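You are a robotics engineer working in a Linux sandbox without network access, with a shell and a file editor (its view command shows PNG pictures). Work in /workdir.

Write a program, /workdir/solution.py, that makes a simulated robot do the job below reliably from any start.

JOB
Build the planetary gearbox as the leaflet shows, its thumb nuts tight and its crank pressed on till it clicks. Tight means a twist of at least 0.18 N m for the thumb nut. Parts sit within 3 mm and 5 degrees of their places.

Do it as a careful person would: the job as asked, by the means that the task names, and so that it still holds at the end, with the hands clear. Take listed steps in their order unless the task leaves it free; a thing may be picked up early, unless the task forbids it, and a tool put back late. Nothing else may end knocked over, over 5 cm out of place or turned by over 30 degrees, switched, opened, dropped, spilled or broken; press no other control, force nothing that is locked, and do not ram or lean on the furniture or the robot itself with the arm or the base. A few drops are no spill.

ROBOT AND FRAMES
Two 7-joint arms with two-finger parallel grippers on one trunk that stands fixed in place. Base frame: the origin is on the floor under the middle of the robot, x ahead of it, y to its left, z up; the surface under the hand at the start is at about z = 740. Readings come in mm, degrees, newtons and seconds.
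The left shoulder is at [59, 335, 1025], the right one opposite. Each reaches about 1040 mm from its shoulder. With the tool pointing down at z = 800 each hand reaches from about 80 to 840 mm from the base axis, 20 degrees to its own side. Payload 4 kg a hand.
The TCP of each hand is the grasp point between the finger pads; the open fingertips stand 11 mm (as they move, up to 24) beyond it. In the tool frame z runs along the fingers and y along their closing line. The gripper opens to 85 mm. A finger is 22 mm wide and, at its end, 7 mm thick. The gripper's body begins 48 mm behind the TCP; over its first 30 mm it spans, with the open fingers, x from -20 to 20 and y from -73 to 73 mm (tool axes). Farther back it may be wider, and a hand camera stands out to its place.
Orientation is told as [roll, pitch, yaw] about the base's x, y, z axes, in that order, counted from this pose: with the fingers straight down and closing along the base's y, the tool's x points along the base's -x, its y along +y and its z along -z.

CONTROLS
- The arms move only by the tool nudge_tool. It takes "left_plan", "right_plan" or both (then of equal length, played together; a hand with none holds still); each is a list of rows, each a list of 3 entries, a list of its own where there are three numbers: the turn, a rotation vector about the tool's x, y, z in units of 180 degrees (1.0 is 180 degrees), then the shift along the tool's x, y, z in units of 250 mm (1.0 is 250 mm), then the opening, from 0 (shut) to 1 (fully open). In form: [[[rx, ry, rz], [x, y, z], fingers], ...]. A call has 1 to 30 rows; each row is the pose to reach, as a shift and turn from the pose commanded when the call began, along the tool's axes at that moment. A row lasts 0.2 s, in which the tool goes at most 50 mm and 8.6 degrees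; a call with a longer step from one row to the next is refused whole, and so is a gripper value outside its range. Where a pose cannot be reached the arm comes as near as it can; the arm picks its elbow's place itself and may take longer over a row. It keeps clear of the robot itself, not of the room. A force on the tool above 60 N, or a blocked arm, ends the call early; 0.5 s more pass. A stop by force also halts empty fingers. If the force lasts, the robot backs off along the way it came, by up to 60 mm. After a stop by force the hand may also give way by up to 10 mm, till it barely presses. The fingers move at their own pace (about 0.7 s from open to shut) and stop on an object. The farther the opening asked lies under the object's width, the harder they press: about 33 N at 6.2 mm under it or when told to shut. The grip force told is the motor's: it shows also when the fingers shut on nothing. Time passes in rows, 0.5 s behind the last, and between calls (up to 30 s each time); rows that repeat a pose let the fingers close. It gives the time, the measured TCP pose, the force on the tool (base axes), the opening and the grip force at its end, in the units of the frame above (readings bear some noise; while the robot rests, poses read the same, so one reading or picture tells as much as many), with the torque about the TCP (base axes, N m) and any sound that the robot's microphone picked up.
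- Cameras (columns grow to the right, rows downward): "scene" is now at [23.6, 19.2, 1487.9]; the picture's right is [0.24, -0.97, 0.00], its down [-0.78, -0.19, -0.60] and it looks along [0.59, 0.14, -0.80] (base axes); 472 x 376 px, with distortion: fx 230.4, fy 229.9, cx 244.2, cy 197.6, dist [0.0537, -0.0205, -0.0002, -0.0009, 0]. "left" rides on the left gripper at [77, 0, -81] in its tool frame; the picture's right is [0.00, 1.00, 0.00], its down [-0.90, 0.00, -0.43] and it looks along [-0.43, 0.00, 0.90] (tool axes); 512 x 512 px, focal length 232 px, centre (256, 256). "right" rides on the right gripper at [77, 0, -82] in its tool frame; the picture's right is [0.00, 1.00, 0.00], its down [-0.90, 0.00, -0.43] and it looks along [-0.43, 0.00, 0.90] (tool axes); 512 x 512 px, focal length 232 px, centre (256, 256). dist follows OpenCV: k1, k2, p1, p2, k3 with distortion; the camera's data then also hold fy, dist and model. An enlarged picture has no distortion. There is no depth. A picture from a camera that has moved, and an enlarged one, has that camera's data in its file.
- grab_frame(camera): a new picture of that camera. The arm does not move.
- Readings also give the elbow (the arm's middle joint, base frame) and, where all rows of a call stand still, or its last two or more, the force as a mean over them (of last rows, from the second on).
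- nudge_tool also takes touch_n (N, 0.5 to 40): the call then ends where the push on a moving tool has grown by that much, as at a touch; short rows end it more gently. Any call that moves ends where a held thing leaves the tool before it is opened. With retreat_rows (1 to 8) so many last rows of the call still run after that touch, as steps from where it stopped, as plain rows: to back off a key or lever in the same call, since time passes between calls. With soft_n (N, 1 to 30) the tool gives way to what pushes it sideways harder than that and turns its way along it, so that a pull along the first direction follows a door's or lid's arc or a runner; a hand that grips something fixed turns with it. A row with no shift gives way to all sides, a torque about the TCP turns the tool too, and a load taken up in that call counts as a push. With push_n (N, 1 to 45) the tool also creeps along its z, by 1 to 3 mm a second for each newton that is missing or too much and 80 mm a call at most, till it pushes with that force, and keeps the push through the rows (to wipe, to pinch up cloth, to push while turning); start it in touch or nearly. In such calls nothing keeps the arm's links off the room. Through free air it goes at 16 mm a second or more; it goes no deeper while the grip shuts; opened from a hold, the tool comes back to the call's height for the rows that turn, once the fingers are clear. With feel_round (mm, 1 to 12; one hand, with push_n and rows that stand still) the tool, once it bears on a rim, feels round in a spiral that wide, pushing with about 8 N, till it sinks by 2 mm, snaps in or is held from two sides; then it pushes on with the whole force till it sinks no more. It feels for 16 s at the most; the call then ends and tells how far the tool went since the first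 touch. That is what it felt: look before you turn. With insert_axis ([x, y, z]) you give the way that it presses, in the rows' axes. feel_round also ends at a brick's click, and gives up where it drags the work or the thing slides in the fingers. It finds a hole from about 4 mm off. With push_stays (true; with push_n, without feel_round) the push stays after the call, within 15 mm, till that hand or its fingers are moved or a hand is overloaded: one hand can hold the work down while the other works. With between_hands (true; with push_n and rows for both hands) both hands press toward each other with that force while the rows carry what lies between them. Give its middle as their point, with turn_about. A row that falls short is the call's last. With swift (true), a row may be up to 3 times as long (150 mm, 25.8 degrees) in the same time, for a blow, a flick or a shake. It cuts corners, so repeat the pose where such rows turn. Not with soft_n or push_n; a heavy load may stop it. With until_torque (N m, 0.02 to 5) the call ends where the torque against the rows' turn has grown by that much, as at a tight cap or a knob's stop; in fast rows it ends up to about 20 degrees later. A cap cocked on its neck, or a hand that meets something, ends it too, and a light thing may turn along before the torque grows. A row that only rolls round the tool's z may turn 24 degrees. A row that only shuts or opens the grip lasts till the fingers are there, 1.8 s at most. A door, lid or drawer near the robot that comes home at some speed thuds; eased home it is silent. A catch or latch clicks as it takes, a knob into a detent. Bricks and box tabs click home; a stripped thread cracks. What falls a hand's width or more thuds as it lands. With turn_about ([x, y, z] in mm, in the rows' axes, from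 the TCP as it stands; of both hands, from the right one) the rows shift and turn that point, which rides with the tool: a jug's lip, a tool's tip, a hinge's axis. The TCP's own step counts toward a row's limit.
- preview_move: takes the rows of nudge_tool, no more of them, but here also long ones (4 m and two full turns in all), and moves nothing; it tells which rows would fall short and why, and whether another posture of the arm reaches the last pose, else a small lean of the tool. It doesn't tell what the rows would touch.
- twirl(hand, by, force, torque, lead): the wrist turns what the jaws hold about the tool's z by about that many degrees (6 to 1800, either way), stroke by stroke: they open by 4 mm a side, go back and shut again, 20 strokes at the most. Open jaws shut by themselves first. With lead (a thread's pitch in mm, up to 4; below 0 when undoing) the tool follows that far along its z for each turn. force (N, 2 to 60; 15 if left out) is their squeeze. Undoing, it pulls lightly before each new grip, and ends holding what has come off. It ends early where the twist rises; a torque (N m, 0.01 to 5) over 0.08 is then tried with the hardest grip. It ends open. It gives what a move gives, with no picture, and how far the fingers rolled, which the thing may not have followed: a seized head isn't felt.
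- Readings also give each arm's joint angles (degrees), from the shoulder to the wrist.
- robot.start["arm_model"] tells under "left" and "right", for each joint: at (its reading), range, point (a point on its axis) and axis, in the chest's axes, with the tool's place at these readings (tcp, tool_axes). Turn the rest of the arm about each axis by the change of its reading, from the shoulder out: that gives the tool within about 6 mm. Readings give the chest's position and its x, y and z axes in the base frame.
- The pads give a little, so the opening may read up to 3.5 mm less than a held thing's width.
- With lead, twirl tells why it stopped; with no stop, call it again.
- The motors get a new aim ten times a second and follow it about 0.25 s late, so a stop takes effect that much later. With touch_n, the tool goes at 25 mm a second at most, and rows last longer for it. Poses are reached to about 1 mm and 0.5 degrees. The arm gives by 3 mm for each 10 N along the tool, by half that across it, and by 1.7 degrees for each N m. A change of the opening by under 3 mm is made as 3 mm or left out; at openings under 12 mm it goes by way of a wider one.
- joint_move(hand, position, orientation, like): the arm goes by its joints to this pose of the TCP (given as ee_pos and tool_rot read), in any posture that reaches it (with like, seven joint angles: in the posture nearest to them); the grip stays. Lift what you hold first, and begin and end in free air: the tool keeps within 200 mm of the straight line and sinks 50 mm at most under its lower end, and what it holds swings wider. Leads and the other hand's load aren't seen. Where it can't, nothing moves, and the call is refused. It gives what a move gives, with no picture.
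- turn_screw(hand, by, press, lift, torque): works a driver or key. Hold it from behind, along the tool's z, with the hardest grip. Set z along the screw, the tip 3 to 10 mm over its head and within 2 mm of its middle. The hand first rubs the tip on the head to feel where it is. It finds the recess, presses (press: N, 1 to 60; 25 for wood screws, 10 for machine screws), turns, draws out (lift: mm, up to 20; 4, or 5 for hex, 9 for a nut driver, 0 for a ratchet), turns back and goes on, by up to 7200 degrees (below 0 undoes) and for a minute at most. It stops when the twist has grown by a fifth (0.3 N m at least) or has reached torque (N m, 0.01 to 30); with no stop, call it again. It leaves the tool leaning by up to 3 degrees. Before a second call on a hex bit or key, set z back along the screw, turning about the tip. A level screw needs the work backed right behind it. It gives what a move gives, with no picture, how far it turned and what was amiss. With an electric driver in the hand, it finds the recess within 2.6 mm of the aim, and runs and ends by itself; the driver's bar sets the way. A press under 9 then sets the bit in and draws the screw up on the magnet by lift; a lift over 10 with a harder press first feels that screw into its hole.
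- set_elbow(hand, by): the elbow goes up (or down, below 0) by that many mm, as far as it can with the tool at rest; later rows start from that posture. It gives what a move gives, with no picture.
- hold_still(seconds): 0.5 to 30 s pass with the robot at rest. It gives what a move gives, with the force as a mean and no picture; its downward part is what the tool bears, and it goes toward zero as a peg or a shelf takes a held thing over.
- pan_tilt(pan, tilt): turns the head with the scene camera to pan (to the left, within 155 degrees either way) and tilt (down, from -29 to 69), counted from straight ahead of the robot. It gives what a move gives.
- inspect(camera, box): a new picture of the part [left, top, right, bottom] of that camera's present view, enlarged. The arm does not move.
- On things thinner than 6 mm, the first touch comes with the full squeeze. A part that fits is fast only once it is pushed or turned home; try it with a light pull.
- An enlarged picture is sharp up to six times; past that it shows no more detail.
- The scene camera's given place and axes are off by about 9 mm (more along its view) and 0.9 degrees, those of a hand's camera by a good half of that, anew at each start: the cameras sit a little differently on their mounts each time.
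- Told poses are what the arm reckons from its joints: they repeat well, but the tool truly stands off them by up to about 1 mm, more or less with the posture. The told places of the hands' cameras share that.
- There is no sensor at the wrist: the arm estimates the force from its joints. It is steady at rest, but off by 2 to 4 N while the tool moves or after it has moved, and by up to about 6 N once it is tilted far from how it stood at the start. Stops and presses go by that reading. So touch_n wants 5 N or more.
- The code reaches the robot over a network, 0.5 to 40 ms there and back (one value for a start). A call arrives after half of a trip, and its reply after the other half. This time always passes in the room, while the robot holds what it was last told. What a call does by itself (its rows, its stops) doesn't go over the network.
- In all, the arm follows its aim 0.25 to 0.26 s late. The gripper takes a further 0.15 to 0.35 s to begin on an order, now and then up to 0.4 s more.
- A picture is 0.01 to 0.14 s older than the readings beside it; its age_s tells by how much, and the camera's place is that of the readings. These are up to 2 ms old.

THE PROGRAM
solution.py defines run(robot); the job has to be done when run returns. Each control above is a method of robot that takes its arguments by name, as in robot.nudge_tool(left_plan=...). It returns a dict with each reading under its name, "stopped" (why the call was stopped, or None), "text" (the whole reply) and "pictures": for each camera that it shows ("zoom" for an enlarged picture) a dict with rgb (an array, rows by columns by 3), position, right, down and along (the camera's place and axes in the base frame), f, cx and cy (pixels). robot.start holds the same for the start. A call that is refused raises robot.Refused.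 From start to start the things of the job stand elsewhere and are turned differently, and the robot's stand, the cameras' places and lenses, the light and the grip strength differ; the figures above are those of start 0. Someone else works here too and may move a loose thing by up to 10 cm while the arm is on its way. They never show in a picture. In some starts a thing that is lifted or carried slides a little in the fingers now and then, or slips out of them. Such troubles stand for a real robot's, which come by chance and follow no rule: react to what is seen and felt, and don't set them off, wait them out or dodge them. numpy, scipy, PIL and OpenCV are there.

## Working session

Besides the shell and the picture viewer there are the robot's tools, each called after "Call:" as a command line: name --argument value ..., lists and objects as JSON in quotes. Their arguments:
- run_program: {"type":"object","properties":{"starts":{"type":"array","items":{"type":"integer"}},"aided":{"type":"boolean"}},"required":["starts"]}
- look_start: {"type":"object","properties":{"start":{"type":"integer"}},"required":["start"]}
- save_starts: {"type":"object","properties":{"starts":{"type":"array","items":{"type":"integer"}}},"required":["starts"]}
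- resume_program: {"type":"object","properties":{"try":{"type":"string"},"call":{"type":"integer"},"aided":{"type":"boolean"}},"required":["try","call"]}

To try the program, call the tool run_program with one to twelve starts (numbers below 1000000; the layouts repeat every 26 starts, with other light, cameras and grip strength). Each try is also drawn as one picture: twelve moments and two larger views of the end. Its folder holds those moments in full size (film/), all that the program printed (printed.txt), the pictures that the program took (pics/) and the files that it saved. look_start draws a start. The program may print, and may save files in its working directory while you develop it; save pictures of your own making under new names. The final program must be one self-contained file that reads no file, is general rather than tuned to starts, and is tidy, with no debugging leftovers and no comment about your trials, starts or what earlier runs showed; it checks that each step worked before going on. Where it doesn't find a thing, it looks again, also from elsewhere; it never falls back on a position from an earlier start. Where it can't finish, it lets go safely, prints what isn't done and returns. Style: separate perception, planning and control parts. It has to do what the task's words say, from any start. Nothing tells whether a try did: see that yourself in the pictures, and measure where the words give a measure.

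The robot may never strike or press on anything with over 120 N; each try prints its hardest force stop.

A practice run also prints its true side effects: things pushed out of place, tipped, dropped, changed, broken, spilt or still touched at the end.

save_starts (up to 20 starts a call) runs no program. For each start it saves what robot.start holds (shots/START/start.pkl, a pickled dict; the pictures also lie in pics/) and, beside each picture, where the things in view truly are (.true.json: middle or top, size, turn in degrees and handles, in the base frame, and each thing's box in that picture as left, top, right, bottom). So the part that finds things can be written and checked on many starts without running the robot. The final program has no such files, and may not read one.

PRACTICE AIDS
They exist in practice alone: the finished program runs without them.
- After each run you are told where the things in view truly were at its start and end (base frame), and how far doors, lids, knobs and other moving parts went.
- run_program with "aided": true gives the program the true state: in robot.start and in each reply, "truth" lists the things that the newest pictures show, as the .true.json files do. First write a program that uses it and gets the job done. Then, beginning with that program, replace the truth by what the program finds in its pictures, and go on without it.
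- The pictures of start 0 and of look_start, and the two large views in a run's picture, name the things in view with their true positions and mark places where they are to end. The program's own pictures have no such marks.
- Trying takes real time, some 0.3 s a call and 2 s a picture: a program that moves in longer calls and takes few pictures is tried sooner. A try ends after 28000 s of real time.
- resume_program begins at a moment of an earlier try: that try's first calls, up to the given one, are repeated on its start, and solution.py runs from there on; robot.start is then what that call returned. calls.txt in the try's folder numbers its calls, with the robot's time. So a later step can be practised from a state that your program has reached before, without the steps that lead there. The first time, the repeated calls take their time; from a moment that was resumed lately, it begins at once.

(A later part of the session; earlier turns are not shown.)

Call:
run_program --starts '[26,28,29,30,32,34]'

```text
start 26: the program ran to its end; ended at 2937 s after 1068 calls; force stops 0; side effects: none; picture: runs/035_start26/film.png
truly, at the start (base frame, mm): gearbox base middle [597.0, 183.0, 772.0], turned -95.0 degrees; large bearing middle [667.0, -117.0, 744.0], turned -24.0 degrees; large bearing middle [489.0, 60.0, 744.0], turned -152.0 degrees; planet carrier middle [616.0, 565.0, 758.0], turned 91.0 degrees; brass bush middle [577.0, -5.0, 751.0], turned -85.0 degrees; planet gear middle [721.0, 103.0, 750.0], turned 95.0 degrees; brass bush middle [464.0, 279.0, 751.0], turned 4.0 degrees; planet gear middle [618.0, -235.0, 750.0], turned -95.0 degrees; brass bush middle [479.0, 131.0, 751.0], turned -67.0 degrees; planet gear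 middle [657.0, -61.0, 750.0], turned -159.0 degrees; sun gear middle [608.0, 56.0, 764.0], turned -146.0 degrees; ring gear middle [566.0, 418.0, 754.0], turned -107.0 degrees; spacer middle [513.0, -52.0, 746.0], turned -175.0 degrees; spacer middle [433.0, 160.0, 746.0], turned -125.0 degrees; spacer middle [409.0, -23.0, 746.0], turned -52.0 degrees; top bridge middle [727.0, 388.0, 744.0], turned -80.0 degrees
truly, at the end (base frame, mm): gearbox base middle [597.0, 181.0, 772.0], turned -97.0 degrees; large bearing middle [589.0, 182.0, 797.0], turned 27.0 degrees; large bearing middle [589.0, 182.0, 754.0], turned -175.0 degrees; planet carrier middle [592.0, 175.0, 769.0], turned 24.0 degrees; brass bush middle [607.0, 206.0, 774.0], turned -51.0 degrees; planet gear middle [601.0, 154.0, 775.0], turned 66.0 degrees; brass bush middle [601.0, 155.0, 774.0], turned -9.0 degrees; planet gear middle [559.0, 185.0, 775.0], turned 6.0 degrees; brass bush middle [559.0, 185.0, 774.0], turned 125.0 degrees; planet gear middle [607.0, 206.0, 775.0], turned -53.0 degrees; sun gear middle [589.0, 182.0, 787.0], turned -156.0 degrees; ring gear middle [597.0, 181.0, 763.0], turned -97.0 degrees; spacer middle [551.0, 133.0, 783.0], turned -166.0 degrees; spacer middle [651.0, 174.0, 783.0], turned -117.0 degrees; spacer middle [565.0, 239.0, 783.0], turned -14.0 degrees; top bridge middle [604.0, 180.0, 793.0], turned -97.0 degrees
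lower bearing: the bearing slipped out of the fingers
bush 2: the bush slipped out of the fingers
bush 3: the bush slipped out of the fingers
planet gear 1: the planet gear slipped out of the fingers
planet gear 2: the planet gear slipped out of the fingers
spacer 3: the spacer slipped out of the fingers
bridge: the bridge slipped out of the fingers
upper bearing: the bearing has slid in the fingers
crank: the crank slipped out of the fingers
The gearbox is built.

start 28: the program ran to its end; ended at 2074 s after 791 calls; force stops 0; side effects: none; picture: runs/035_start28/film.png
truly, at the start (base frame, mm): gearbox base middle [567.0, 151.0, 772.0], turned -174.0 degrees; large bearing middle [706.0, 201.0, 744.0], turned 100.0 degrees; large bearing middle [612.0, -233.0, 744.0], turned -135.0 degrees; planet carrier middle [566.0, 472.0, 758.0], turned 21.0 degrees; brass bush middle [492.0, -68.0, 751.0], turned 160.0 degrees; planet gear middle [365.0, -236.0, 750.0], turned 95.0 degrees; brass bush middle [689.0, 259.0, 751.0], turned 114.0 degrees; planet gear middle [833.0, -124.0, 750.0], turned 157.0 degrees; brass bush middle [699.0, -148.0, 751.0], turned -6.0 degrees; planet gear middle [564.0, -162.0, 750.0], turned 134.0 degrees; sun gear middle [751.0, 134.0, 764.0], turned -53.0 degrees; ring gear middle [470.0, 328.0, 754.0], turned 171.0 degrees; spacer middle [680.0, 122.0, 746.0], turned 117.0 degrees; spacer middle [590.0, -66.0, 746.0], turned -148.0 degrees; spacer middle [730.0, 58.0, 746.0], turned -67.0 degrees; top bridge middle [700.0, 402.0, 744.0], turned 102.0 degrees
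truly, at the end (base frame, mm): gearbox base middle [567.0, 151.0, 772.0], turned -174.0 degrees; large bearing middle [566.0, 159.0, 754.0], turned 90.0 degrees; large bearing middle [612.0, -233.0, 744.0], turned -135.0 degrees; planet carrier middle [565.0, 166.0, 769.0], turned -174.0 degrees; brass bush middle [542.0, 141.0, 774.0], turned 180.0 degrees; planet gear middle [593.0, 147.0, 775.0], turned 140.0 degrees; brass bush middle [593.0, 147.0, 774.0], turned 119.0 degrees; planet gear middle [563.0, 188.0, 775.0], turned 141.0 degrees; brass bush middle [563.0, 188.0, 774.0], turned 28.0 degrees; planet gear middle [542.0, 141.0, 775.0], turned -159.0 degrees; sun gear middle [566.0, 159.0, 787.0], turned -113.0 degrees; ring gear middle [567.0, 151.0, 764.0], turned -174.0 degrees; spacer middle [572.0, 97.0, 783.0], turned 108.0 degrees; spacer middle [589.0, 174.0, 756.0], turned 6.0 degrees; spacer middle [730.0, 58.0, 746.0], turned -67.0 degrees; top bridge middle [700.0, 402.0, 744.0], turned 102.0 degrees
carrier: the carrier slipped out of the fingers
bush 2: the bush slipped out of the fingers
sun gear: the sun gear slipped out of the fingers
spacer 1: the spacer slipped out of the fingers
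spacer 2: the spacer slipped out of the fingers
spacer 2: there is no way to take the spacer
spacer 2: there is no way to take the spacer
spacer 2: there is no way to take the spacer
spacer 2: there is no way to take the spacer
spacer 2: there is no way to take the spacer
spacer 2: there is no way to take the spacer
spacer 2: there is no way to take the spacer
spacer 2: there is no way to take the spacer
Stopped, because there is no way to take the spacer. Not done: spacer 2, spacer 3, bridge, upper bearing, thumb nut 1, thumb nut 2, thumb nut 3, crank.

start 29: the program ran to its end; ended at 3993 s after 1609 calls; force stops 0; side effects: gb nut on the floor; picture: runs/035_start29/film.png
truly, at the start (base frame, mm): gearbox base middle [583.0, 155.0, 772.0], turned 173.0 degrees; large bearing middle [846.0, -72.0, 744.0], turned -132.0 degrees; large bearing middle [707.0, 227.0, 744.0], turned -4.0 degrees; planet carrier middle [784.0, 530.0, 758.0], turned -95.0 degrees; brass bush middle [698.0, -274.0, 751.0], turned -19.0 degrees; planet gear middle [684.0, 32.0, 750.0], turned 120.0 degrees; brass bush middle [748.0, -196.0, 751.0], turned 53.0 degrees; planet gear middle [413.0, 158.0, 750.0], turned -14.0 degrees; brass bush middle [759.0, -112.0, 751.0], turned 171.0 degrees; planet gear middle [510.0, -192.0, 750.0], turned -99.0 degrees; sun gear middle [780.0, 182.0, 764.0], turned -148.0 degrees; ring gear middle [550.0, 377.0, 754.0], turned 72.0 degrees; spacer middle [694.0, -88.0, 746.0], turned -50.0 degrees; spacer middle [517.0, -120.0, 746.0], turned 169.0 degrees; spacer middle [630.0, -78.0, 746.0], turned 42.0 degrees; top bridge middle [714.0, 382.0, 744.0], turned -83.0 degrees
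truly, at the end (base frame, mm): gearbox base middle [583.0, 154.0, 772.0], turned 173.0 degrees; large bearing middle [584.0, 162.0, 797.0], turned -50.0 degrees; large bearing middle [584.0, 162.0, 754.0], turned -5.0 degrees; planet carrier middle [583.0, 169.0, 769.0], turned -175.0 degrees; brass bush middle [581.0, 191.0, 774.0], turned -96.0 degrees; planet gear middle [581.0, 191.0, 775.0], turned 107.0 degrees; brass bush middle [611.0, 148.0, 774.0], turned -147.0 degrees; planet gear middle [559.0, 145.0, 775.0], turned 17.0 degrees; planet gear middle [610.0, 148.0, 775.0], turned -44.0 degrees; sun gear middle [584.0, 162.0, 787.0], turned -144.0 degrees; ring gear middle [591.0, 164.0, 764.0], turned -67.0 degrees; spacer middle [534.0, 199.0, 783.0], turned 4.0 degrees; spacer middle [576.0, 100.0, 783.0], turned -168.0 degrees; spacer middle [641.0, 185.0, 783.0], turned 65.0 degrees; top bridge middle [598.0, 168.0, 793.0], turned -67.0 degrees; thumb nut middle [1024.0, -34.0, 7.0], turned -64.0 degrees
bush 1: the fingers missed the bush
bush 2: the bush slipped out of the fingers
planet gear 2: the planet gear slipped out of the fingers
ring gear: the ring gear slipped out of the fingers
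thumb nut 1: the thumb nut slipped out of the fingers
thumb nut 2: the thumb nut slipped out of the fingers
thumb nut 2: the thumb nut lies the other way round
thumb nut 2: the thumb nut lies the other way round
thumb nut 2: the thumb nut lies the other way round
thumb nut 2: the thumb nut lies the other way round
thumb nut 2: the thumb nut lies the other way round
thumb nut 2: the thumb nut lies the other way round
thumb nut 2: the thumb nut lies the other way round
thumb nut 2: the thumb nut lies the other way round
Stopped, because the thumb nut lies the other way round. Not done: thumb nut 2, thumb nut 3, crank.

start 30: the program ran to its end; ended at 2750 s after 995 calls; force stops 0; side effects: none; picture: runs/035_start30/film.png
truly, at the start (base frame, mm): gearbox base middle [582.0, 195.0, 772.0], turned 83.0 degrees; large bearing middle [650.0, -65.0, 744.0], turned 35.0 degrees; large bearing middle [568.0, -45.0, 744.0], turned 57.0 degrees; planet carrier middle [640.0, 539.0, 758.0], turned -75.0 degrees; brass bush middle [567.0, 13.0, 751.0], turned -83.0 degrees; planet gear middle [749.0, 155.0, 750.0], turned -123.0 degrees; brass bush middle [781.0, 225.0, 751.0], turned 156.0 degrees; planet gear middle [638.0, -142.0, 750.0], turned 172.0 degrees; brass bush middle [943.0, -84.0, 751.0], turned 135.0 degrees; planet gear middle [704.0, 25.0, 750.0], turned 33.0 degrees; sun gear middle [829.0, -91.0, 764.0], turned 138.0 degrees; ring gear middle [495.0, 404.0, 754.0], turned 76.0 degrees; spacer middle [621.0, -18.0, 746.0], turned -131.0 degrees; spacer middle [509.0, -42.0, 746.0], turned 162.0 degrees; spacer middle [440.0, 7.0, 746.0], turned 89.0 degrees; top bridge middle [707.0, 387.0, 744.0], turned -179.0 degrees
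truly, at the end (base frame, mm): gearbox base middle [594.0, 192.0, 772.0], turned 82.0 degrees; large bearing middle [601.0, 192.0, 797.0], turned 65.0 degrees; large bearing middle [601.0, 191.0, 754.0], turned 82.0 degrees; planet carrier middle [599.0, 198.0, 769.0], turned -157.0 degrees; brass bush middle [590.0, 219.0, 774.0], turned -86.0 degrees; planet gear middle [590.0, 219.0, 775.0], turned -113.0 degrees; brass bush middle [584.0, 167.0, 774.0], turned -136.0 degrees; planet gear middle [631.0, 188.0, 775.0], turned -143.0 degrees; brass bush middle [631.0, 188.0, 774.0], turned 1.0 degrees; planet gear middle [583.0, 167.0, 775.0], turned 156.0 degrees; sun gear middle [602.0, 191.0, 787.0], turned -157.0 degrees; ring gear middle [594.0, 192.0, 763.0], turned 82.0 degrees; spacer middle [639.0, 240.0, 783.0], turned -109.0 degrees; spacer middle [625.0, 134.0, 783.0], turned -176.0 degrees; spacer middle [540.0, 200.0, 783.0], turned 111.0 degrees; top bridge middle [586.0, 194.0, 793.0], turned 82.0 degrees
carrier: the carrier has slid in the fingers
bush 1: the bush slipped out of the fingers
bush 3: there is no way to take the bush
bush 3: there is no way to take the bush
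bush 3: the bush slipped out of the fingers
bush 3: the bush slipped out of the fingers
planet gear 1: the planet gear does not sit right
planet gear 2: the planet gear slipped out of the fingers
ring gear: the ring gear slipped out of the fingers
thumb nut 2: the thumb nut slipped out of the fingers
thumb nut 3: the thumb nut slipped out of the fingers
thumb nut 3: the fingers found nothing to turn
crank: the crank is not seen in the fingers
The gearbox is built.

start 32: the program ran to its end; ended at 2616 s after 947 calls; force stops 0; side effects: none; picture: runs/035_start32/film.png
truly, at the start (base frame, mm): gearbox base middle [659.0, 185.0, 772.0], turned -87.0 degrees; large bearing middle [819.0, 167.0, 744.0], turned -86.0 degrees; large bearing middle [787.0, 349.0, 744.0], turned -51.0 degrees; planet carrier middle [612.0, 522.0, 758.0], turned -48.0 degrees; brass bush middle [696.0, -215.0, 751.0], turned 108.0 degrees; planet gear middle [698.0, 47.0, 750.0], turned 158.0 degrees; brass bush middle [432.0, 127.0, 751.0], turned -67.0 degrees; planet gear middle [618.0, 28.0, 750.0], turned -3.0 degrees; brass bush middle [537.0, 64.0, 751.0], turned -13.0 degrees; planet gear middle [812.0, -8.0, 750.0], turned -166.0 degrees; sun gear middle [736.0, -56.0, 764.0], turned -19.0 degrees; ring gear middle [414.0, 267.0, 754.0], turned 90.0 degrees; spacer middle [487.0, -158.0, 746.0], turned 53.0 degrees; spacer middle [816.0, 102.0, 746.0], turned -80.0 degrees; spacer middle [620.0, -40.0, 746.0], turned 13.0 degrees; top bridge middle [773.0, 465.0, 744.0], turned -111.0 degrees
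truly, at the end (base frame, mm): gearbox base middle [652.0, 189.0, 772.0], turned -88.0 degrees; large bearing middle [645.0, 188.0, 797.0], turned -128.0 degrees; large bearing middle [645.0, 188.0, 754.0], turned -120.0 degrees; planet carrier middle [637.0, 188.0, 769.0], turned -86.0 degrees; brass bush middle [615.0, 187.0, 774.0], turned 169.0 degrees; planet gear middle [661.0, 163.0, 775.0], turned 165.0 degrees; brass bush middle [661.0, 164.0, 774.0], turned -16.0 degrees; planet gear middle [658.0, 215.0, 775.0], turned -74.0 degrees; brass bush middle [658.0, 215.0, 774.0], turned 61.0 degrees; planet gear middle [615.0, 187.0, 775.0], turned -135.0 degrees; sun gear middle [645.0, 188.0, 787.0], turned 35.0 degrees; ring gear middle [641.0, 182.0, 763.0], turned 152.0 degrees; spacer middle [615.0, 134.0, 783.0], turned -63.0 degrees; spacer middle [612.0, 241.0, 783.0], turned 53.0 degrees; top bridge middle [637.0, 175.0, 793.0], turned 152.0 degrees; thumb nut middle [612.0, 241.0, 804.0], turned 147.0 degrees
lower bearing: the bearing slipped out of the fingers
carrier: the carrier slipped out of the fingers
bush 1: the fingers missed the bush
planet gear 1: the planet gear slipped out of the fingers
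planet gear 2: the planet gear lies otherwise than it seemed
planet gear 2: the planet gear slipped out of the fingers
sun gear: the sun gear slipped out of the fingers
spacer 1: the spacer slipped out of the fingers
spacer 2: the spacer slipped out of the fingers
bridge: the bridge slipped out of the fingers
thumb nut 2: the thumb nut slipped out of the fingers
thumb nut 2: the thumb nut has slid in the fingers
crank: the crank slipped out of the fingers
The gearbox is built.

start 34: the program ran to its end; ended at 3000 s after 1142 calls; force stops 0; side effects: none; picture: runs/035_start34/film.png
truly, at the start (base frame, mm): gearbox base middle [670.0, 61.0, 772.0], turned 74.0 degrees; large bearing middle [498.0, 10.0, 744.0], turned 173.0 degrees; large bearing middle [738.0, -174.0, 744.0], turned 179.0 degrees; planet carrier middle [595.0, 445.0, 758.0], turned 85.0 degrees; brass bush middle [591.0, -146.0, 751.0], turned 84.0 degrees; planet gear middle [823.0, -47.0, 750.0], turned 94.0 degrees; brass bush middle [815.0, 123.0, 751.0], turned -24.0 degrees; planet gear middle [516.0, -60.0, 750.0], turned -115.0 degrees; brass bush middle [758.0, -356.0, 751.0], turned -146.0 degrees; planet gear middle [615.0, -83.0, 750.0], turned 102.0 degrees; sun gear middle [693.0, -118.0, 764.0], turned 68.0 degrees; ring gear middle [550.0, 296.0, 754.0], turned -118.0 degrees; spacer middle [680.0, -378.0, 746.0], turned -179.0 degrees; spacer middle [567.0, -270.0, 746.0], turned 172.0 degrees; spacer middle [767.0, -318.0, 746.0], turned 113.0 degrees; top bridge middle [736.0, 254.0, 744.0], turned -68.0 degrees
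truly, at the end (base frame, mm): gearbox base middle [633.0, 75.0, 772.0], turned 76.0 degrees; large bearing middle [641.0, 73.0, 754.0], turned -167.0 degrees; large bearing middle [641.0, 73.0, 797.0], turned -135.0 degrees; planet carrier middle [648.0, 72.0, 769.0], turned 77.0 degrees; planet gear middle [670.0, 66.0, 775.0], turned 180.0 degrees; brass bush middle [620.0, 52.0, 774.0], turned 19.0 degrees; planet gear middle [632.0, 102.0, 775.0], turned -120.0 degrees; brass bush middle [670.0, 67.0, 774.0], turned 41.0 degrees; planet gear middle [621.0, 52.0, 775.0], turned 179.0 degrees; sun gear middle [641.0, 73.0, 787.0], turned 79.0 degrees; ring gear middle [643.0, 65.0, 763.0], turned -164.0 degrees; spacer middle [658.0, 14.0, 783.0], turned 167.0 degrees; spacer middle [580.0, 88.0, 783.0], turned -83.0 degrees; spacer middle [683.0, 118.0, 783.0], turned -130.0 degrees; top bridge middle [645.0, 58.0, 793.0], turned -164.0 degrees; thumb nut middle [580.0, 88.0, 804.0], turned -38.0 degrees
bush 1: the bush slipped out of the fingers
planet gear 2: the planet gear slipped out of the fingers
ring gear: the ring gear slipped out of the fingers
thumb nut 1: the thumb nut slipped out of the fingers
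thumb nut 1: the thumb nut has slid in the fingers
thumb nut 2: the left arm fell short of its goal
thumb nut 3: the thumb nut slipped out of the fingers
crank: the crank slipped out of the fingers
The gearbox is built.
```

```bash
cd /workdir; python3 dev/sum.py 035 | grep -v '^[a-z 0-9]*@[0-9]*: \(T[lr][0-9]*\.\? \(D\.\? \)\?\)*LT[-0-9.]* [0-9! ]*on([0-9. -]*)$' | sed 's/ on(0\.[0-4][0-9] [-0-9.]*)//g; s/<the [a-z ]* slipped out of the fingers>/<slip>/; s/!! //g' | cut -c1-240 | grep -v 'spacer 2 @\(6[5-9]\|7\)'; grep -c SHORT runs/035*/log.txt
```

```text
== 035_start26
lower bearing @89: Tl <DROP lower bearing 18> <slip> <STRAY bearing [31, 32, 33] [571.24 166.22 750.73] yaw 70.9 lean 0.5>
bush 2 @197: Tl <DROP bush 2 0> <slip> <STRAY bush [63, 64, 65] [576.22 213.35 772.31] yaw 59.0 lean 179.1>
bush 3 @268: Tl34 D. Tl40 D Tl <DROP bush 3 18> <slip> <STRAY bush [87, 88, 89] [541.   172.47 751.3 ] yaw -84.5 lean 0.5>
planet 1 @364: Tl <DROP planet gear 1 18> <slip>
planet 2 @399: Tr D. Tl <DROP planet gear 2 18> <slip>
spacer 3 @584: Tl <DROP spacer 3 18> <slip> <STRAY spacer [162, 163, 164] None>
bridge @675: Tl <DROP bridge 18> <slip> <STRAY bridge [189, 190, 191] [653.61 237.33 760.57] yaw -116.9 lean 30.3>
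upper bearing @752: Tr D. Tl.... LF6.2 h(0.95 1.3) <the bearing has slid in the fingers> D.
crank @915: Tr24 D Tl38 D h(0.83 1.6). Tl <DROP crank 0> <slip> <STRAY crank [252, 253, 254] [604.45  68.09 749.32] yaw 149.7 lean 64.9>
crank @995: Tl25 D. Tl45 D h(0.89 1.7). Tl LT0.4 on(0.72 -0.6). SNAP <The gearbox is built.>
== 035_start28
carrier @115: Tl <DROP carrier 18> <slip> <STRAY carrier [38, 39, 40] [560.67 205.51 775.55] yaw 89.0 lean 102.9>
bush 2 @216: Tl <DROP bush 2 18> <slip> <STRAY bush [65, 66, 67] [589.54  85.18 749.5 ] yaw -3.2 lean 0.1>
planet 3 @377: Tr24 D h(0.84 1.9). Tl LT-0.1 on(0.79 0.4)
sun @418: Tl12 D. Tl <DROP sun gear 18> <slip> on(0.76 -0.1) on(0.78 0.1) on(0.77 -0.1)
ring @480: Tl.. LT0.1 on(0.77 -0.7)
spacer 1 @503: Tl <DROP spacer 1 0> <slip> on(0.90 0.0)
spacer 2 @520: Tl <DROP spacer 2 18> <slip> <STRAY spacer [145, 146, 147] [588.85 174.1  750.29] yaw 4.6 lean 0.3>
spacer 2 @557: <there is no way to take the spacer> <STRAY spacer [157, 158, 159] [588.96 173.79 750.17] yaw -77.8 lean 0.0>
spacer 2 @591: <there is no way to take the spacer> <STRAY spacer [169, 170, 171] [588.8  173.76 749.85] yaw -115.6 lean 0.3>
spacer 2 @623: <there is no way to take the spacer> <STRAY spacer [181, 182, 183] [589.   173.87 750.09] yaw 9.6 lean 0.3>
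== 035_start29
bush 1 @156: Tr12 <the fingers missed the bush>
bush 2 @211: Tr12 D. Tl <DROP bush 2 0> <slip> <STRAY bush [60, 61, 62] [602.49 154.4  771.56] yaw -98.6 lean 96.6>
bush 2 @267: Tl D h(0.55 1.2). Tl40 D. Tl LT-0.1 on(0.77 -0.0)
planet 2 @388: Tl <DROP planet gear 2 0> <slip>
sun @478: Tl12 D. Tl h(0.81 1.3) LT0.6 on(0.71 -0.2)
ring @515: Tl <DROP ring gear 18> <slip> <STRAY ring gear [127, 128, 129] [534.05 176.66 763.56] yaw 51.6 lean 26.8>
nut 1 @736: Tl THUD <DROP thumb nut 1 0> <slip> <STRAY thumb nut [186, 187, 188] None>
nut 2 @863: Tl <DROP thumb nut 2 18> <slip> <STRAY thumb nut [219, 220, 221] None>
nut 2 @959: Tl <the thumb nut lies the other way round> <STRAY thumb nut [244, 245, 246] None>
nut 2 @1049: Tl <the thumb nut lies the other way round> <STRAY thumb nut [269, 270, 271] None>
nut 2 @1137: Tl <the thumb nut lies the other way round> <STRAY thumb nut [294, 295, 296] None>
nut 2 @1233: Tl <the thumb nut lies the other way round> <STRAY thumb nut [319, 320, 321] None>
nut 2 @1320: Tl <the thumb nut lies the other way round> <STRAY thumb nut [344, 345, 346] None>
nut 2 @1411: Tl <the thumb nut lies the other way round> <STRAY thumb nut [369, 370, 371] None>
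nut 2 @1504: Tl <the thumb nut lies the other way round> <STRAY thumb nut [394, 395, 396] None>
nut 2 @1600: Tl <the thumb nut lies the other way round> <thumb nut 2, thumb nut 3, crank.>
== 035_start30
carrier @114: Tl h(0.73 1.9) <the carrier has slid in the fingers> D.
carrier @134: Tl h(0.79 1.5) LT-0.6 on(0.62 -0.5)
bush 1 @157: Tl <DROP bush 1 0> <slip> on(0.71 -0.6)
bush 3 @212: <there is no way to take the bush>
bush 3 @225: <there is no way to take the bush>
bush 3 @234: Tr39 D. Tl <DROP bush 3 18> <slip> <STRAY bush [69, 70, 71] [652.01 165.44 757.  ] yaw 81.4 lean 130.2>
bush 3 @286: Tl12 D THUD <slip>
planet 1 @336: Tl D Tl LT-0.1 on(0.70 -0.1) <the planet gear does not sit right> on(0.72 -0.1)
planet 2 @399: Tr12 D. Tl <DROP planet gear 2 0> <slip> <STRAY planet gear [111, 112, 113] [573.31 169.03 781.36] yaw 159.3 lean 21.8>
planet 2 @457: Tl9 D h(0.42 1.4). Tl LT-0.5 on(0.73 -0.5)
ring @580: Tl <DROP ring gear 0> <slip> <STRAY ring gear [149, 150, 151] [595.94 189.41 803.53] yaw -36.8 lean 0.2>
nut 2 @775: Tl <DROP thumb nut 2 0> <slip> on(0.80 5.6)
nut 2 @793: Tl h(0.55 0.4) LT6.2 910 720 500! on(0.77 -0.6)
nut 3 @818: Tr24 D. Tl <DROP thumb nut 3 0> <slip> on(0.82 6.0)
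nut 3 @853: Tl h(0.50 0.5) LT7.4 h(0.71 1.4) 900 720 720 0! <the fingers found nothing to turn> on(0.81 -0.3)
crank @883: Tr12 D. Tl D. Tl45 D h(0.68 2.8) Tl h(0.39 0.7) <the crank is not seen in the fingers> D h(0.36 0.7).
crank @956: Tl LT0.3 on(0.63 -0.4). SNAP <The gearbox is built.>
== 035_start32
lower bearing @89: Tl12 D h(0.96 1.3). Tl <DROP lower bearing 18> <slip> <STRAY bearing [33, 34, 35] [633.13 211.25 748.73] yaw -79.7 lean 0.8>
carrier @164: Tl <DROP carrier 18> <slip> on(0.81 1.0)
bush 1 @181: Tl <the fingers missed the bush>
planet 1 @276: Tl <DROP planet gear 1 18> <slip> <STRAY planet gear [80, 81, 82] [658.57 129.24 769.53] yaw 164.3 lean 124.4>
planet 2 @350: Tl40 D. Tl <STRAY planet gear [95, 96, 97] [537.67 -31.34 739.55] yaw 133.1 lean 0.5> <the planet gear lies otherwise than it seemed>
planet 2 @379: Tl <DROP planet gear 2 18> <slip>
sun @451: Tr12 D. Tl <DROP sun gear 0> <slip> on(0.75 0.4)
spacer 1 @506: Tl <DROP spacer 1 18> <slip> on(0.90 -0.7)
spacer 2 @525: Tl <DROP spacer 2 18> <slip> <STRAY spacer [141, 142, 143] [646.91 230.01 776.06] yaw -27.7 lean 23.5>
bridge @634: Tl <slip>
nut 2 @728: Tl <DROP thumb nut 2 0> <slip> on(0.89 5.9)
nut 2 @745: Tl <the thumb nut has slid in the fingers> D
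crank @816: Tl45 D h(0.87 1.3). Tl <DROP crank 0> <slip>
crank @854: Tl D. Tl38 D Tr D Tl LT0.6 on(0.78 0.1). SNAP <The gearbox is built.>
== 035_start34
bush 1 @149: Tr D Tl <DROP bush 1 0> <slip> <STRAY bush [49, 50, 51] [646.49  98.25 782.66] yaw 82.6 lean 20.1>
planet 2 @345: Tl <DROP planet gear 2 0> <slip> <STRAY planet gear [94, 95, 96] None>
ring @542: Tl <DROP ring gear 0> <slip> <STRAY ring gear [141, 142, 143] [659.23  74.55 803.58] yaw 76.1 lean 0.3>
nut 1 @788: Tr D. Tl <DROP thumb nut 1 0> <slip> on(0.85 5.9)
nut 1 @829: Tl h(0.85 1.6) <the thumb nut has slid in the fingers> D.
nut 2 @871: Tl24 D. Tl <the left arm fell short of its goal> D.
nut 3 @946: Tr D <slip>
crank @989: Tr D. Tl38 D THUD <slip>
crank @1026: Tr D Tr D. Tl38 D. Tr D Tl LT1.1 on(0.77 0.4) SNAP <The gearbox is built.>
runs/035_start26/log.txt:1
runs/035_start28/log.txt:0
runs/035_start29/log.txt:1
runs/035_start30/log.txt:1
runs/035_start32/log.txt:1
runs/035_start34/log.txt:11
```

```bash
cd /workdir && grep -A32 'STEP thumb nut 3 call 853' runs/035_start30/log.txt | cut -c1-420; grep SHORT runs/035*/log.txt | cut -c1-330
```

```text
STEP thumb nut 3 call 853 clock 2245.4 cpu 671
  take left thumb nut [631.85 239.69 802.74] yaw 85.9 lean 0.2 tilt 0 wrist [591.  58.  -2.]
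   fit #218 thumb nut [632.11 239.81 802.74] yaw 85.9 lean 0.2 sup 0.84 d [0.25 0.13 0.  ] [-0. -0. -0.]
   fit #218 thumb nut [638.32 236.21 754.5 ] yaw -87.3 lean 180.0 sup 0.41 d [0.19 0.01 0.  ] [-0. -0. -1.]
     fingers 0 -> 26.0 at [632.3 240.1 831.7] force [-2.2, -1.1, -0.6]
   held #219 thumb nut sup 0.50 d [-0.37 -0.54  0.02] [ 0.1 -0.   1.3]
   fit #220 group [601.3  190.96 739.55] yaw 82.4 lean 0.2 sup 0.70 d [ 1.7   0.74 -0.16] [ 0.2 -0.1 -1.8]
   fit #220 group [601.3  190.96 739.55] yaw 82.7 lean 0.2 sup 0.66 d [0. 0. 0.] [-0.   0.   0.3]
     miss [-0.44 -0.66  2.61] rows 3 {'touch_n': 8} force [-2.5, 0.1, 1.8] t 2270.7
   lowered True [-0.44 -0.76  7.41] [-2.1, 1.1, -0.9]
   held #221 thumb nut sup 0.71 d [ 1.42 -0.04  0.21] [-0.5 -7.6 -0.5]
   fit #222 group [601.15 190.54 739.83] yaw 82.3 lean 0.2 sup 0.68 d [-0.08 -0.28  0.28] [ 0.1 -0.2 -0. ]
   fit #222 group [601.15 190.54 739.83] yaw 82.2 lean 0.2 sup 0.66 d [0. 0. 0.] [-0.   0.  -0.1]
     > twirl {'hand': 'left', 'by': 1800, 'lead': 1.0, 'torque': 0.3} {'stopped': None, 'clock': 2341.1, 'fingers rolled': 900.0, 'strokes': 6} [639.7, 239.9, 834.7] [-1.7, -1.0, -2.3] [0.33, 0.05, -0.08] 38.4
     > twirl {'hand': 'left', 'by': 1800, 'lead': 1.0, 'torque': 0.3} {'stopped': None, 'clock': 2401.1, 'fingers rolled': 720.0, 'strokes': 5} [640.0, 240.1, 833.8] [-1.3, 0.5, -1.7] [0.05, -0.05, -0.21] 38.4
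     > twirl {'hand': 'left', 'by': 1800, 'lead': 1.0, 'torque': 0.3} {'stopped': None, 'clock': 2461.0, 'fingers rolled': 720.0, 'strokes': 5} [639.6, 240.4, 833.8] [-2.4, -1.3, -1.3] [0.09, -0.11, -0.1] 38.4
     > twirl {'hand': 'left', 'by': 1800, 'lead': 1.0, 'torque': 0.3} {'stopped': 'the grip shut on nothing', 'clock': 2477.6, 'fingers rolled': 0.0, 'strokes': 0} [640.7, 239.7, 836.2] [-1.9, -1.1, -2.4] [0.28, -0.1, -0.07] 0.0
     stop the grip shut on nothing [640.7 239.7 836.2] [-1.9, -1.1, -2.4] w 0.0 {}
!! thumb nut 3: the fingers found nothing to turn
  bench: crank 770,-89 l90 r0.84; gearbox 594,192 l0 r1.00; spacer 564,-255 l90 r0.38
   fit #224 group [601.57 191.08 739.77] yaw 82.4 lean 0.2 sup 0.68 d [-0.41  0.24 -0.23] [0.2 0.1 0.1]
   fit #224 group [601.57 191.08 739.77] yaw 82.8 lean 0.2 sup 0.64 d [0. 0. 0.] [-0.  -0.   0.4]
   onpin #225 thumb nut sup 0.81 d [-0.02 -0.04 -0.28] [0.1 0.2 2. ]
STEP crank call 883 clock 2512.7 cpu 716
   fit #226 group [601.55 190.89 740.05] yaw 82.5 lean 0.1 sup 0.72 d [-0.06 -0.03  0.28] [-0.  -0.1  0.1]
   fit #226 group [601.55 190.89 740.05] yaw 82.5 lean 0.1 sup 0.73 d [0. 0. 0.] [ 0.  0. -0.]
   fit #227 group [601.5  190.86 762.72] yaw 95.1 lean 0.0 sup 0.74 d [ 0.01 -0.06 -0.03] [ 0.  0. -0.]
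  take right crank [ 752.28 -103.31  749.9 ] yaw 77.4 lean 90.0 tilt 12 wrist [707.  65. -32.]
   fit #228 crank [ 751.04 -103.71  749.9 ] yaw 76.9 lean 90.0 sup 0.59 d [-0.04 -0.4   0.  ] [ 0.  -0.  -0.6]
   fit #228 crank [ 777.97 -108.7   749.9 ] yaw 80.4 lean 90.0 sup 0.29 d [-0.01 -0.3   0.  ] [ 0.  -0.  -0.1]
     fingers 0 -> 13.7 at [775.5 -71.3 767.9] force [-1.6, -0.2, -0.6]
  set down [413.27  57.42 749.9 ] yaw 137.4 lean 90.0 wrist [482.  24.   1.]
   held #229 crank sup 0.79 d [-0.62 -0.54  0.21] [-1.1 -2.  -0.3]
runs/035_start26/log.txt:     SHORT [ -0.49   0.81 -14.34] 0 rows 2 J [12.0, 42.7, -6.1, 80.4, 4.9, 57.1, -12.2] elbow [340.1, 276.1, 1333.9] wrist [569.  59.   9.] {"left joints allow a turn about the tool's z of": [220.0, -210.0]}
runs/035_start29/log.txt:     SHORT [16.21 23.16  4.1 ] 4 rows 9 J [-175.5, -43.5, -86.6, 102.8, -45.0, 83.2, 50.9] elbow [352.0, -296.1, 1325.9] wrist [466.  61.  -0.] {'right hand out of reach, approached as far as the arm can': 'row 9 (row 9: joint 1 at its end (1 is at the shoulder); short by 29.0 mm and 4.0 degrees)', "righ
runs/035_start30/log.txt:     SHORT [ -1.32   1.81 -17.38] 0 rows 2 J [21.1, 43.9, 12.5, 78.7, -10.0, 58.5, 0.9] elbow [334.9, 230.2, 1327.0] wrist [580.  60.   7.] {"left joints allow a turn about the tool's z of": [220.0, -210.0]}
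runs/035_start32/log.txt:     SHORT [ -1.24   0.75 -18.3 ] 0 rows 2 J [6.5, 50.1, -14.6, 67.2, 12.3, 64.0, -23.5] elbow [380.0, 299.1, 1296.1] wrist [620.  66.  16.] {"left joints allow a turn about the tool's z of": [220.0, -190.0]}
runs/035_start34/log.txt:     SHORT [-30.58  -2.33  -0.6 ] 2 rows 15 J [25.0, 78.2, -2.8, 2.2, 2.8, 99.3, -2.7] elbow [435.0, 161.1, 1111.1] wrist [763. 100.   3.] {'left hand out of reach, approached as far as the arm can': 'row 14 (row 14: joint 4 at its end (1 is at the shoulder); short by 14.0 mm and 1.0 degrees)', "left joi
runs/035_start34/log.txt:     SHORT [-29.48  -1.13  -1.1 ] 2 rows 2 J [24.8, 78.6, -2.9, 1.3, 2.7, 99.8, -2.5] elbow [437.0, 162.0, 1108.0] wrist [763. 100.   3.] {'left hand out of reach, approached as far as the arm can': 'row 1 (row 1: joint 4 at its end (1 is at the shoulder); short by 14.0 mm and 1.0 degrees)', "left joints
runs/035_start34/log.txt:     SHORT [-27.38  -1.03  -0.9 ] 1 rows 2 J [24.9, 78.5, -2.7, 1.5, 2.8, 99.3, -3.0] elbow [436.0, 162.0, 1109.0] wrist [763. 100.   3.] {'left hand out of reach, approached as far as the arm can': 'row 1 (row 1: joint 4 at its end (1 is at the shoulder); short by 13.0 mm and 1.0 degrees)', "left joints
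runs/035_start34/log.txt:     SHORT [-26.48  -1.13  -1.2 ] 1 rows 2 J [24.8, 78.6, -2.7, 1.2, 2.8, 99.3, -2.9] elbow [437.0, 161.9, 1108.1] wrist [763. 100.   3.] {'left hand out of reach, approached as far as the arm can': 'row 1 (row 1: joint 4 at its end (1 is at the shoulder); short by 12.0 mm and 1.0 degrees)', "left joints
runs/035_start34/log.txt:     SHORT [-24.68   0.47  -1.4 ] 1 rows 2 J [24.7, 78.7, -2.7, 1.2, 2.8, 99.2, -2.8] elbow [437.1, 162.9, 1108.2] wrist [763. 100.   3.] {'left hand out of reach, approached as far as the arm can': 'row 1 (row 1: joint 4 at its end (1 is at the shoulder); short by 12.0 mm and 1.0 degrees)', "left joints
runs/035_start34/log.txt:     SHORT [-19.68  24.97   4.1 ] 3 rows 42 J [22.7, 77.9, 1.7, 1.9, -1.6, 100.0, -4.6] elbow [441.2, 175.9, 1113.0] wrist [763. 100.   3.] {'left hand out of reach, approached as far as the arm can': 'row 11 (row 11: joint 4 at its end (1 is at the shoulder); short by 14.0 mm and 1.0 degrees)', "left jo
runs/035_start34/log.txt:     SHORT [-18.78  23.47   4.  ] 3 rows 2 J [22.8, 78.2, 1.7, 1.1, -1.7, 100.1, -4.7] elbow [442.1, 175.1, 1111.1] wrist [763. 100.   3.] {'left hand out of reach, approached as far as the arm can': 'row 1 (row 1: joint 4 at its end (1 is at the shoulder); short by 14.0 mm and 1.0 degrees)', "left joint
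runs/035_start34/log.txt:     SHORT [-18.38  21.77   3.7 ] 2 rows 2 J [22.9, 78.2, 1.7, 1.1, -1.7, 99.9, -4.4] elbow [440.9, 173.9, 1110.9] wrist [763. 100.   3.] {'left hand out of reach, approached as far as the arm can': 'row 1 (row 1: joint 4 at its end (1 is at the shoulder); short by 13.0 mm and 1.0 degrees)', "left joints
runs/035_start34/log.txt:     SHORT [-17.48  20.77   3.2 ] 2 rows 2 J [23.0, 78.2, 1.8, 1.1, -1.7, 99.7, -4.4] elbow [440.9, 173.7, 1110.0] wrist [763. 100.   3.] {'left hand out of reach, approached as far as the arm can': 'row 1 (row 1: joint 4 at its end (1 is at the shoulder); short by 13.0 mm and 1.0 degrees)', "left joints
runs/035_start34/log.txt:     SHORT [-16.58  18.97   2.1 ] 2 rows 2 J [23.1, 78.3, 1.8, 1.1, -1.8, 99.4, -4.2] elbow [441.0, 173.1, 1110.0] wrist [763. 100.   3.] {'left hand out of reach, approached as far as the arm can': 'row 1 (row 1: joint 4 at its end (1 is at the shoulder); short by 12.0 mm and 1.0 degrees)', "left joints
runs/035_start34/log.txt:     SHORT [ -1.02   0.56 -17.86] 0 rows 2 J [23.6, 53.8, -0.1, 57.1, 0.0, 69.0, -9.9] elbow [373.0, 199.1, 1273.0] wrist [653.  72.  10.] {"left joints allow a turn about the tool's z of": [210.0, -190.0]}
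```

```bash
cd /workdir && grep -A14 'STEP thumb nut 2 call 871' runs/035_start34/log.txt | cut -c1-200; echo; for r in 035_start26 035_start32 035_start34; do grep -E "twirl|lowered|fingers 0" runs/$r/log.txt | grep -B2 -A3 -m4 twirl | sed "s/{'hand.*0.3}//; s/'clock': [0-9.]*,//" | cut -c1-260; echo; done | head -40
```

```text
STEP thumb nut 2 call 871 clock 2061.5 cpu 592
  take left thumb nut [807.11  43.04 740.  ] yaw 1.6 lean 0.0 tilt 24 wrist [670.  40.   0.]
   fit #210 thumb nut [807.41  43.44 740.  ] yaw 2.1 lean 0.0 sup 0.88 d [0.31 0.4  0.  ] [0.  0.  0.5]
   fit #210 thumb nut [806.53  43.97 754.5 ] yaw -172.0 lean 180.0 sup 0.44 d [-0.89  0.53  0.  ] [0. 0. 0.]
     fingers 0 -> 25.8 at [803.2  44.7 768.5] force [1.1, 4.1, 1.6]
  set down [490.   0. 740.] yaw -58.4 lean 0.0 wrist [ 455.   25. -102.]
   held #211 thumb nut sup 0.89 d [ 0.58 -0.17 -0.05] [ 0.   0.1 -0.3]
     stop stopped in row 6 (left hand): touch [489.4   4.2 768.7] [1.9, 2.8, 1.9] w 25.8 {}
     fingers 38 -> 37.6 at [489.5   4.2 768.7] force [2.2, 2.6, 1.4]
  take left thumb nut [490.39  -0.23 740.  ] yaw -58.4 lean 0.0 tilt 0 wrist [545.  45.   2.]
   fit #212 thumb nut [490.19  -0.42 740.  ] yaw -58.1 lean 0.0 sup 0.78 d [-0.2  -0.19  0.  ] [0.  0.  0.3]
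   fit #212 thumb nut [488.75   1.11 754.5 ] yaw -63.4 lean 180.0 sup 0.44 d [-0.24  0.34  0.  ] [ 0.  -0.  -0.6]
     fingers 0 -> 25.5 at [490.2  -0.5 769.5] force [1.7, 2.8, 0.8]
     SHORT [-30.58  -2.33  -0.6 ] 2 rows 15 J [25.0, 78.2, -2.8, 2.2, 2.8, 99.3, -2.7] elbow [435.0, 161.1, 1111.1] wrist [763. 100.   3.] {'left hand out of reach, approached as far as the arm can': 
     miss [-29.48  -1.13  -1.1 ] rows 2 {} force [1.5, 2.2, 0.9] t 2113.8

     fingers 0 -> 25.5 at [ 551.7 -119.9  768.5] force [1.5, 0.8, -0.1]
   lowered True [0.42 0.02 6.08] [2.5, -1.0, 0.4]
     > twirl  {'stopped': None,  'fingers rolled': 910.0, 'strokes': 6} [651.0, 177.4, 829.2] [0.1, 1.1, 0.6] [-0.06, 0.0, -0.09] 38.8
     > twirl  {'stopped': None,  'fingers rolled': 720.0, 'strokes': 5} [652.0, 177.7, 828.8] [1.2, 0.4, -1.1] [0.03, 0.2, -0.16] 38.8
     > twirl  {'stopped': 'the twist at the wrist rose to the torque asked for',  'fingers rolled': 500.0, 'strokes': 6} [650.9, 177.1, 829.7] [2.2, -0.4, 1.0] [0.27, 0.35, -0.12] 38.8
     fingers 0 -> 26.0 at [746.2 169.6 769.7] force [1.0, 0.2, 1.5]
   lowered True [-0.21  0.33  4.82] [1.8, -0.4, 3.0]
     > twirl  {'stopped': None,  'fingers rolled': 920.0, 'strokes': 6} [565.1, 240.8, 831.8] [0.3, 0.4, -0.4] [0.06, 0.01, -0.05] 38.5
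     > twirl  {'stopped': None,  'fingers rolled': 900.0, 'strokes': 6} [564.7, 240.5, 831.5] [2.6, 0.7, 4.0] [0.03, 0.31, -0.15] 38.5
     > twirl  {'stopped': 'the twist at the wrist rose to the torque asked for',  'fingers rolled': 360.0, 'strokes': 5} [564.7, 240.4, 831.8] [1.2, 0.5, -0.2] [0.11, 0.17, -0.15] 38.5
     fingers 0 -> 26.0 at [ 683.9 -241.9  768.1] force [-1.8, 0.7, 0.8]

     fingers 0 -> 25.6 at [534.9 128.3 768.9] force [1.0, 0.4, -0.5]
   lowered True [2.19 1.28 7.07] [0.2, 1.0, 2.9]
     > twirl  {'stopped': None,  'fingers rolled': 890.0, 'strokes': 6} [714.2, 188.9, 829.2] [1.7, 1.0, 0.4] [-0.16, 0.2, 0.06] 38.4
     > twirl  {'stopped': None,  'fingers rolled': 730.0, 'strokes': 5} [714.4, 189.0, 828.1] [1.8, -0.3, -0.1] [-0.12, 0.43, -0.03] 38.4
     > twirl  {'stopped': 'the twist at the wrist rose to the torque asked for',  'fingers rolled': 553.0, 'strokes': 6} [714.8, 189.4, 827.7] [1.6, -0.3, 1.2] [-0.04, 0.4, 0.02] 38.4
     fingers 0 -> 25.9 at [492.6  24.9 769. ] force [1.5, -0.5, 1.6]
     fingers 0 -> 0.0 at [621.6 240.8 855.1] force [0.3, -0.5, -1.2]
     fingers 0 -> 25.9 at [620.6 238.1 830.8] force [1.6, -2.0, -0.1]
     fingers 0 -> 25.9 at [410.6  39.2 768.4] force [1.7, -1.5, 0.6]
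   lowered True [0.45 0.52 7.12] [1.5, -0.5, 1.8]
     > twirl  {'stopped': None,  'fingers rolled': 920.0, 'strokes': 6} [608.8, 239.7, 830.8] [1.3, 0.6, 2.4] [-0.24, 0.25, -0.29] 38.4
     > twirl  {'stopped': None,  'fingers rolled': 720.0, 'strokes': 5} [608.2, 240.1, 829.9] [1.3, -1.3, 1.2] [0.03, 0.18, -0.06] 38.1
     > twirl  {'stopped': 'the twist at the wrist rose to the torque asked for',  'fingers rolled': 540.0, 'strokes': 6} [608.3, 239.6, 830.0] [0.9, 0.1, 1.7] [-0.11, 0.23, -0.04] 38.4
     fingers 0 -> 25.9 at [601.3 313.5 768.5] force [-0.2, 1.5, 1.2]

     fingers 0 -> 25.8 at [411.2  40.5 768.2] force [0.9, 0.4, 1.3]
   lowered True [-0.45 -0.07  5.73] [-0.1, 3.5, 2.8]
     > twirl  {'stopped': None,  'fingers rolled': 920.0, 'strokes': 6} [580.2, 88.3, 829.2] [-0.5, 2.5, 1.7] [-0.5, 0.1, 0.05] 38.4
     > twirl  {'stopped': None,  'fingers rolled': 720.0, 'strokes': 5} [579.7, 88.7, 828.4] [0.6, 2.8, -0.3] [-0.46, 0.29, 0.16] 38.4
     > twirl  {'stopped': 'the twist at the wrist rose to the torque asked for',  'fingers rolled': 490.0, 'strokes': 5} [579.6, 88.5, 827.2] [0.2, 2.3, 0.2] [-0.42, 0.2, 0.06] 38.8
     fingers 0 -> 25.8 at [803.2  44.7 768.5] force [1.1, 4.1, 1.6]
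     fingers 0 -> 25.5 at [490.2  -0.5 769.5] force [1.7, 2.8, 0.8]
     fingers 0 -> 25.5 at [410.6  80.4 768.6] force [0.5, 2.9, 0.1]
   lowered True [0.61 0.27 6.12] [2.4, 2.6, 3.5]
     > twirl  {'stopped': None,  'fingers rolled': 900.0, 'strokes': 6} [657.7, 14.7, 829.1] [0.9, 2.8, 0.3] [-0.48, 0.29, 0.11] 38.8
     > twirl  {'stopped': None,  'fingers rolled': 900.0, 'strokes': 6} [657.5, 14.5, 826.2] [1.0, 1.7, 1.7] [-0.26, 0.21, 0.16] 38.8
     > twirl  {'stopped': 'the twist at the wrist rose to the torque asked for',  'fingers rolled': 372.0, 'strokes': 5} [656.7, 14.3, 826.0] [0.8, 2.9, 0.4] [-0.4, 0.17, 0.09] 38.8
     fingers 0 -> 25.8 at [ 633.  -277.2  767.8] force [0.8, 1.4, -2.8]
```

```bash
cd /workdir && grep -A70 'STEP crank call 883' runs/035_start30/log.txt | grep -E "held|crank|onpin" | cut -c1-150
```

```text
STEP crank call 883 clock 2512.7 cpu 716
  take right crank [ 752.28 -103.31  749.9 ] yaw 77.4 lean 90.0 tilt 12 wrist [707.  65. -32.]
   fit #228 crank [ 751.04 -103.71  749.9 ] yaw 76.9 lean 90.0 sup 0.59 d [-0.04 -0.4   0.  ] [ 0.  -0.  -0.6]
   fit #228 crank [ 777.97 -108.7   749.9 ] yaw 80.4 lean 90.0 sup 0.29 d [-0.01 -0.3   0.  ] [ 0.  -0.  -0.1]
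   held #229 crank sup 0.79 d [-0.62 -0.54  0.21] [-1.1 -2.  -0.3]
  take left crank [413.46  57.31 749.9 ] yaw 137.4 lean 90.0 tilt 0 wrist [450.  33.  -1.]
   fit #230 crank [414.41  56.63 749.9 ] yaw 137.4 lean 90.0 sup 0.65 d [-0.25  0.52  0.  ] [ 0.   0.  -0.1]
   fit #230 crank [428.    78.92 749.9 ] yaw 157.8 lean 90.0 sup 0.22 d [-0.27 -0.64  0.  ] [0.  0.  0.8]
   held #231 crank sup 0.85 d [-0.14 -0.35  0.  ] [ 0.   0.  -0.6]
  take left crank [384.49  61.68 749.9 ] yaw 167.4 lean 90.0 tilt 45 wrist [325.  45.   1.]
   fit #232 crank [384.6   61.12 749.9 ] yaw 166.7 lean 90.0 sup 0.68 d [ 0.11 -0.57  0.  ] [ 0.   0.  -0.7]
   fit #232 crank [388.99  89.78 749.9 ] yaw 173.5 lean 90.0 sup 0.21 d [-0.93  0.66  0.  ] [ 0.  0. -0.]
   held #233 crank sup 0.68 d [-0.62  1.42 -2.84] [-5.1 -1.1 -1.9]
  take left crank [595.68  -4.24 740.  ] yaw 17.4 lean 0.0 tilt 0 wrist [634.  59.  49.]
   fit #234 crank [595.6  -3.2 740. ] yaw 13.4 lean 0.0 sup 0.70 d [ 0.31 -0.43  0.  ] [0.  0.  1.3]
   fit #234 crank [595.25  -2.57 758.06] yaw -168.5 lean 158.0 sup 0.35 d [-0.28 -0.62  0.  ] [-0.   0.   1.3]
   held #235 crank sup 0.39 d [0.68 0.04 0.02] [-0.  -0.1  0.6]
!! crank: the crank is not seen in the fingers
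   held #236 crank sup 0.36 d [-0.66  0.38  0.01] [0.  0.  0.1]
STEP crank call 956 clock 2668.8 cpu 735
  take left crank [408.61  56.25 740.  ] yaw -84.9 lean 0.0 tilt 0 wrist [446.  32. -47.]
   fit #239 crank [408.21  56.33 740.  ] yaw -91.0 lean 0.0 sup 0.78 d [0.47 0.02 0.  ] [ 0.  -0.  -0.8]
   fit #239 crank [409.05  56.66 758.06] yaw 88.9 lean 158.0 sup 0.41 d [-0.44  0.37  0.  ] [ 0.  -0.  -0.1]
   held #240 crank sup 0.74 d [0.65 0.19 0.3 ] [ 0.8 -0.1  0.7]
   held #242 crank sup 0.76 d [ 0.01 -0.09 -0.  ] [ 0.   0.  -0.2]
   onpin #245 crank sup 0.63 d [ 0.32  0.1  -0.4 ] [0.1 0.1 0.2]
```

```bash
cd /workdir && python3 dev/rec.py 035_start30 235,236,240,245 2 480
```

```text
(no output)
```

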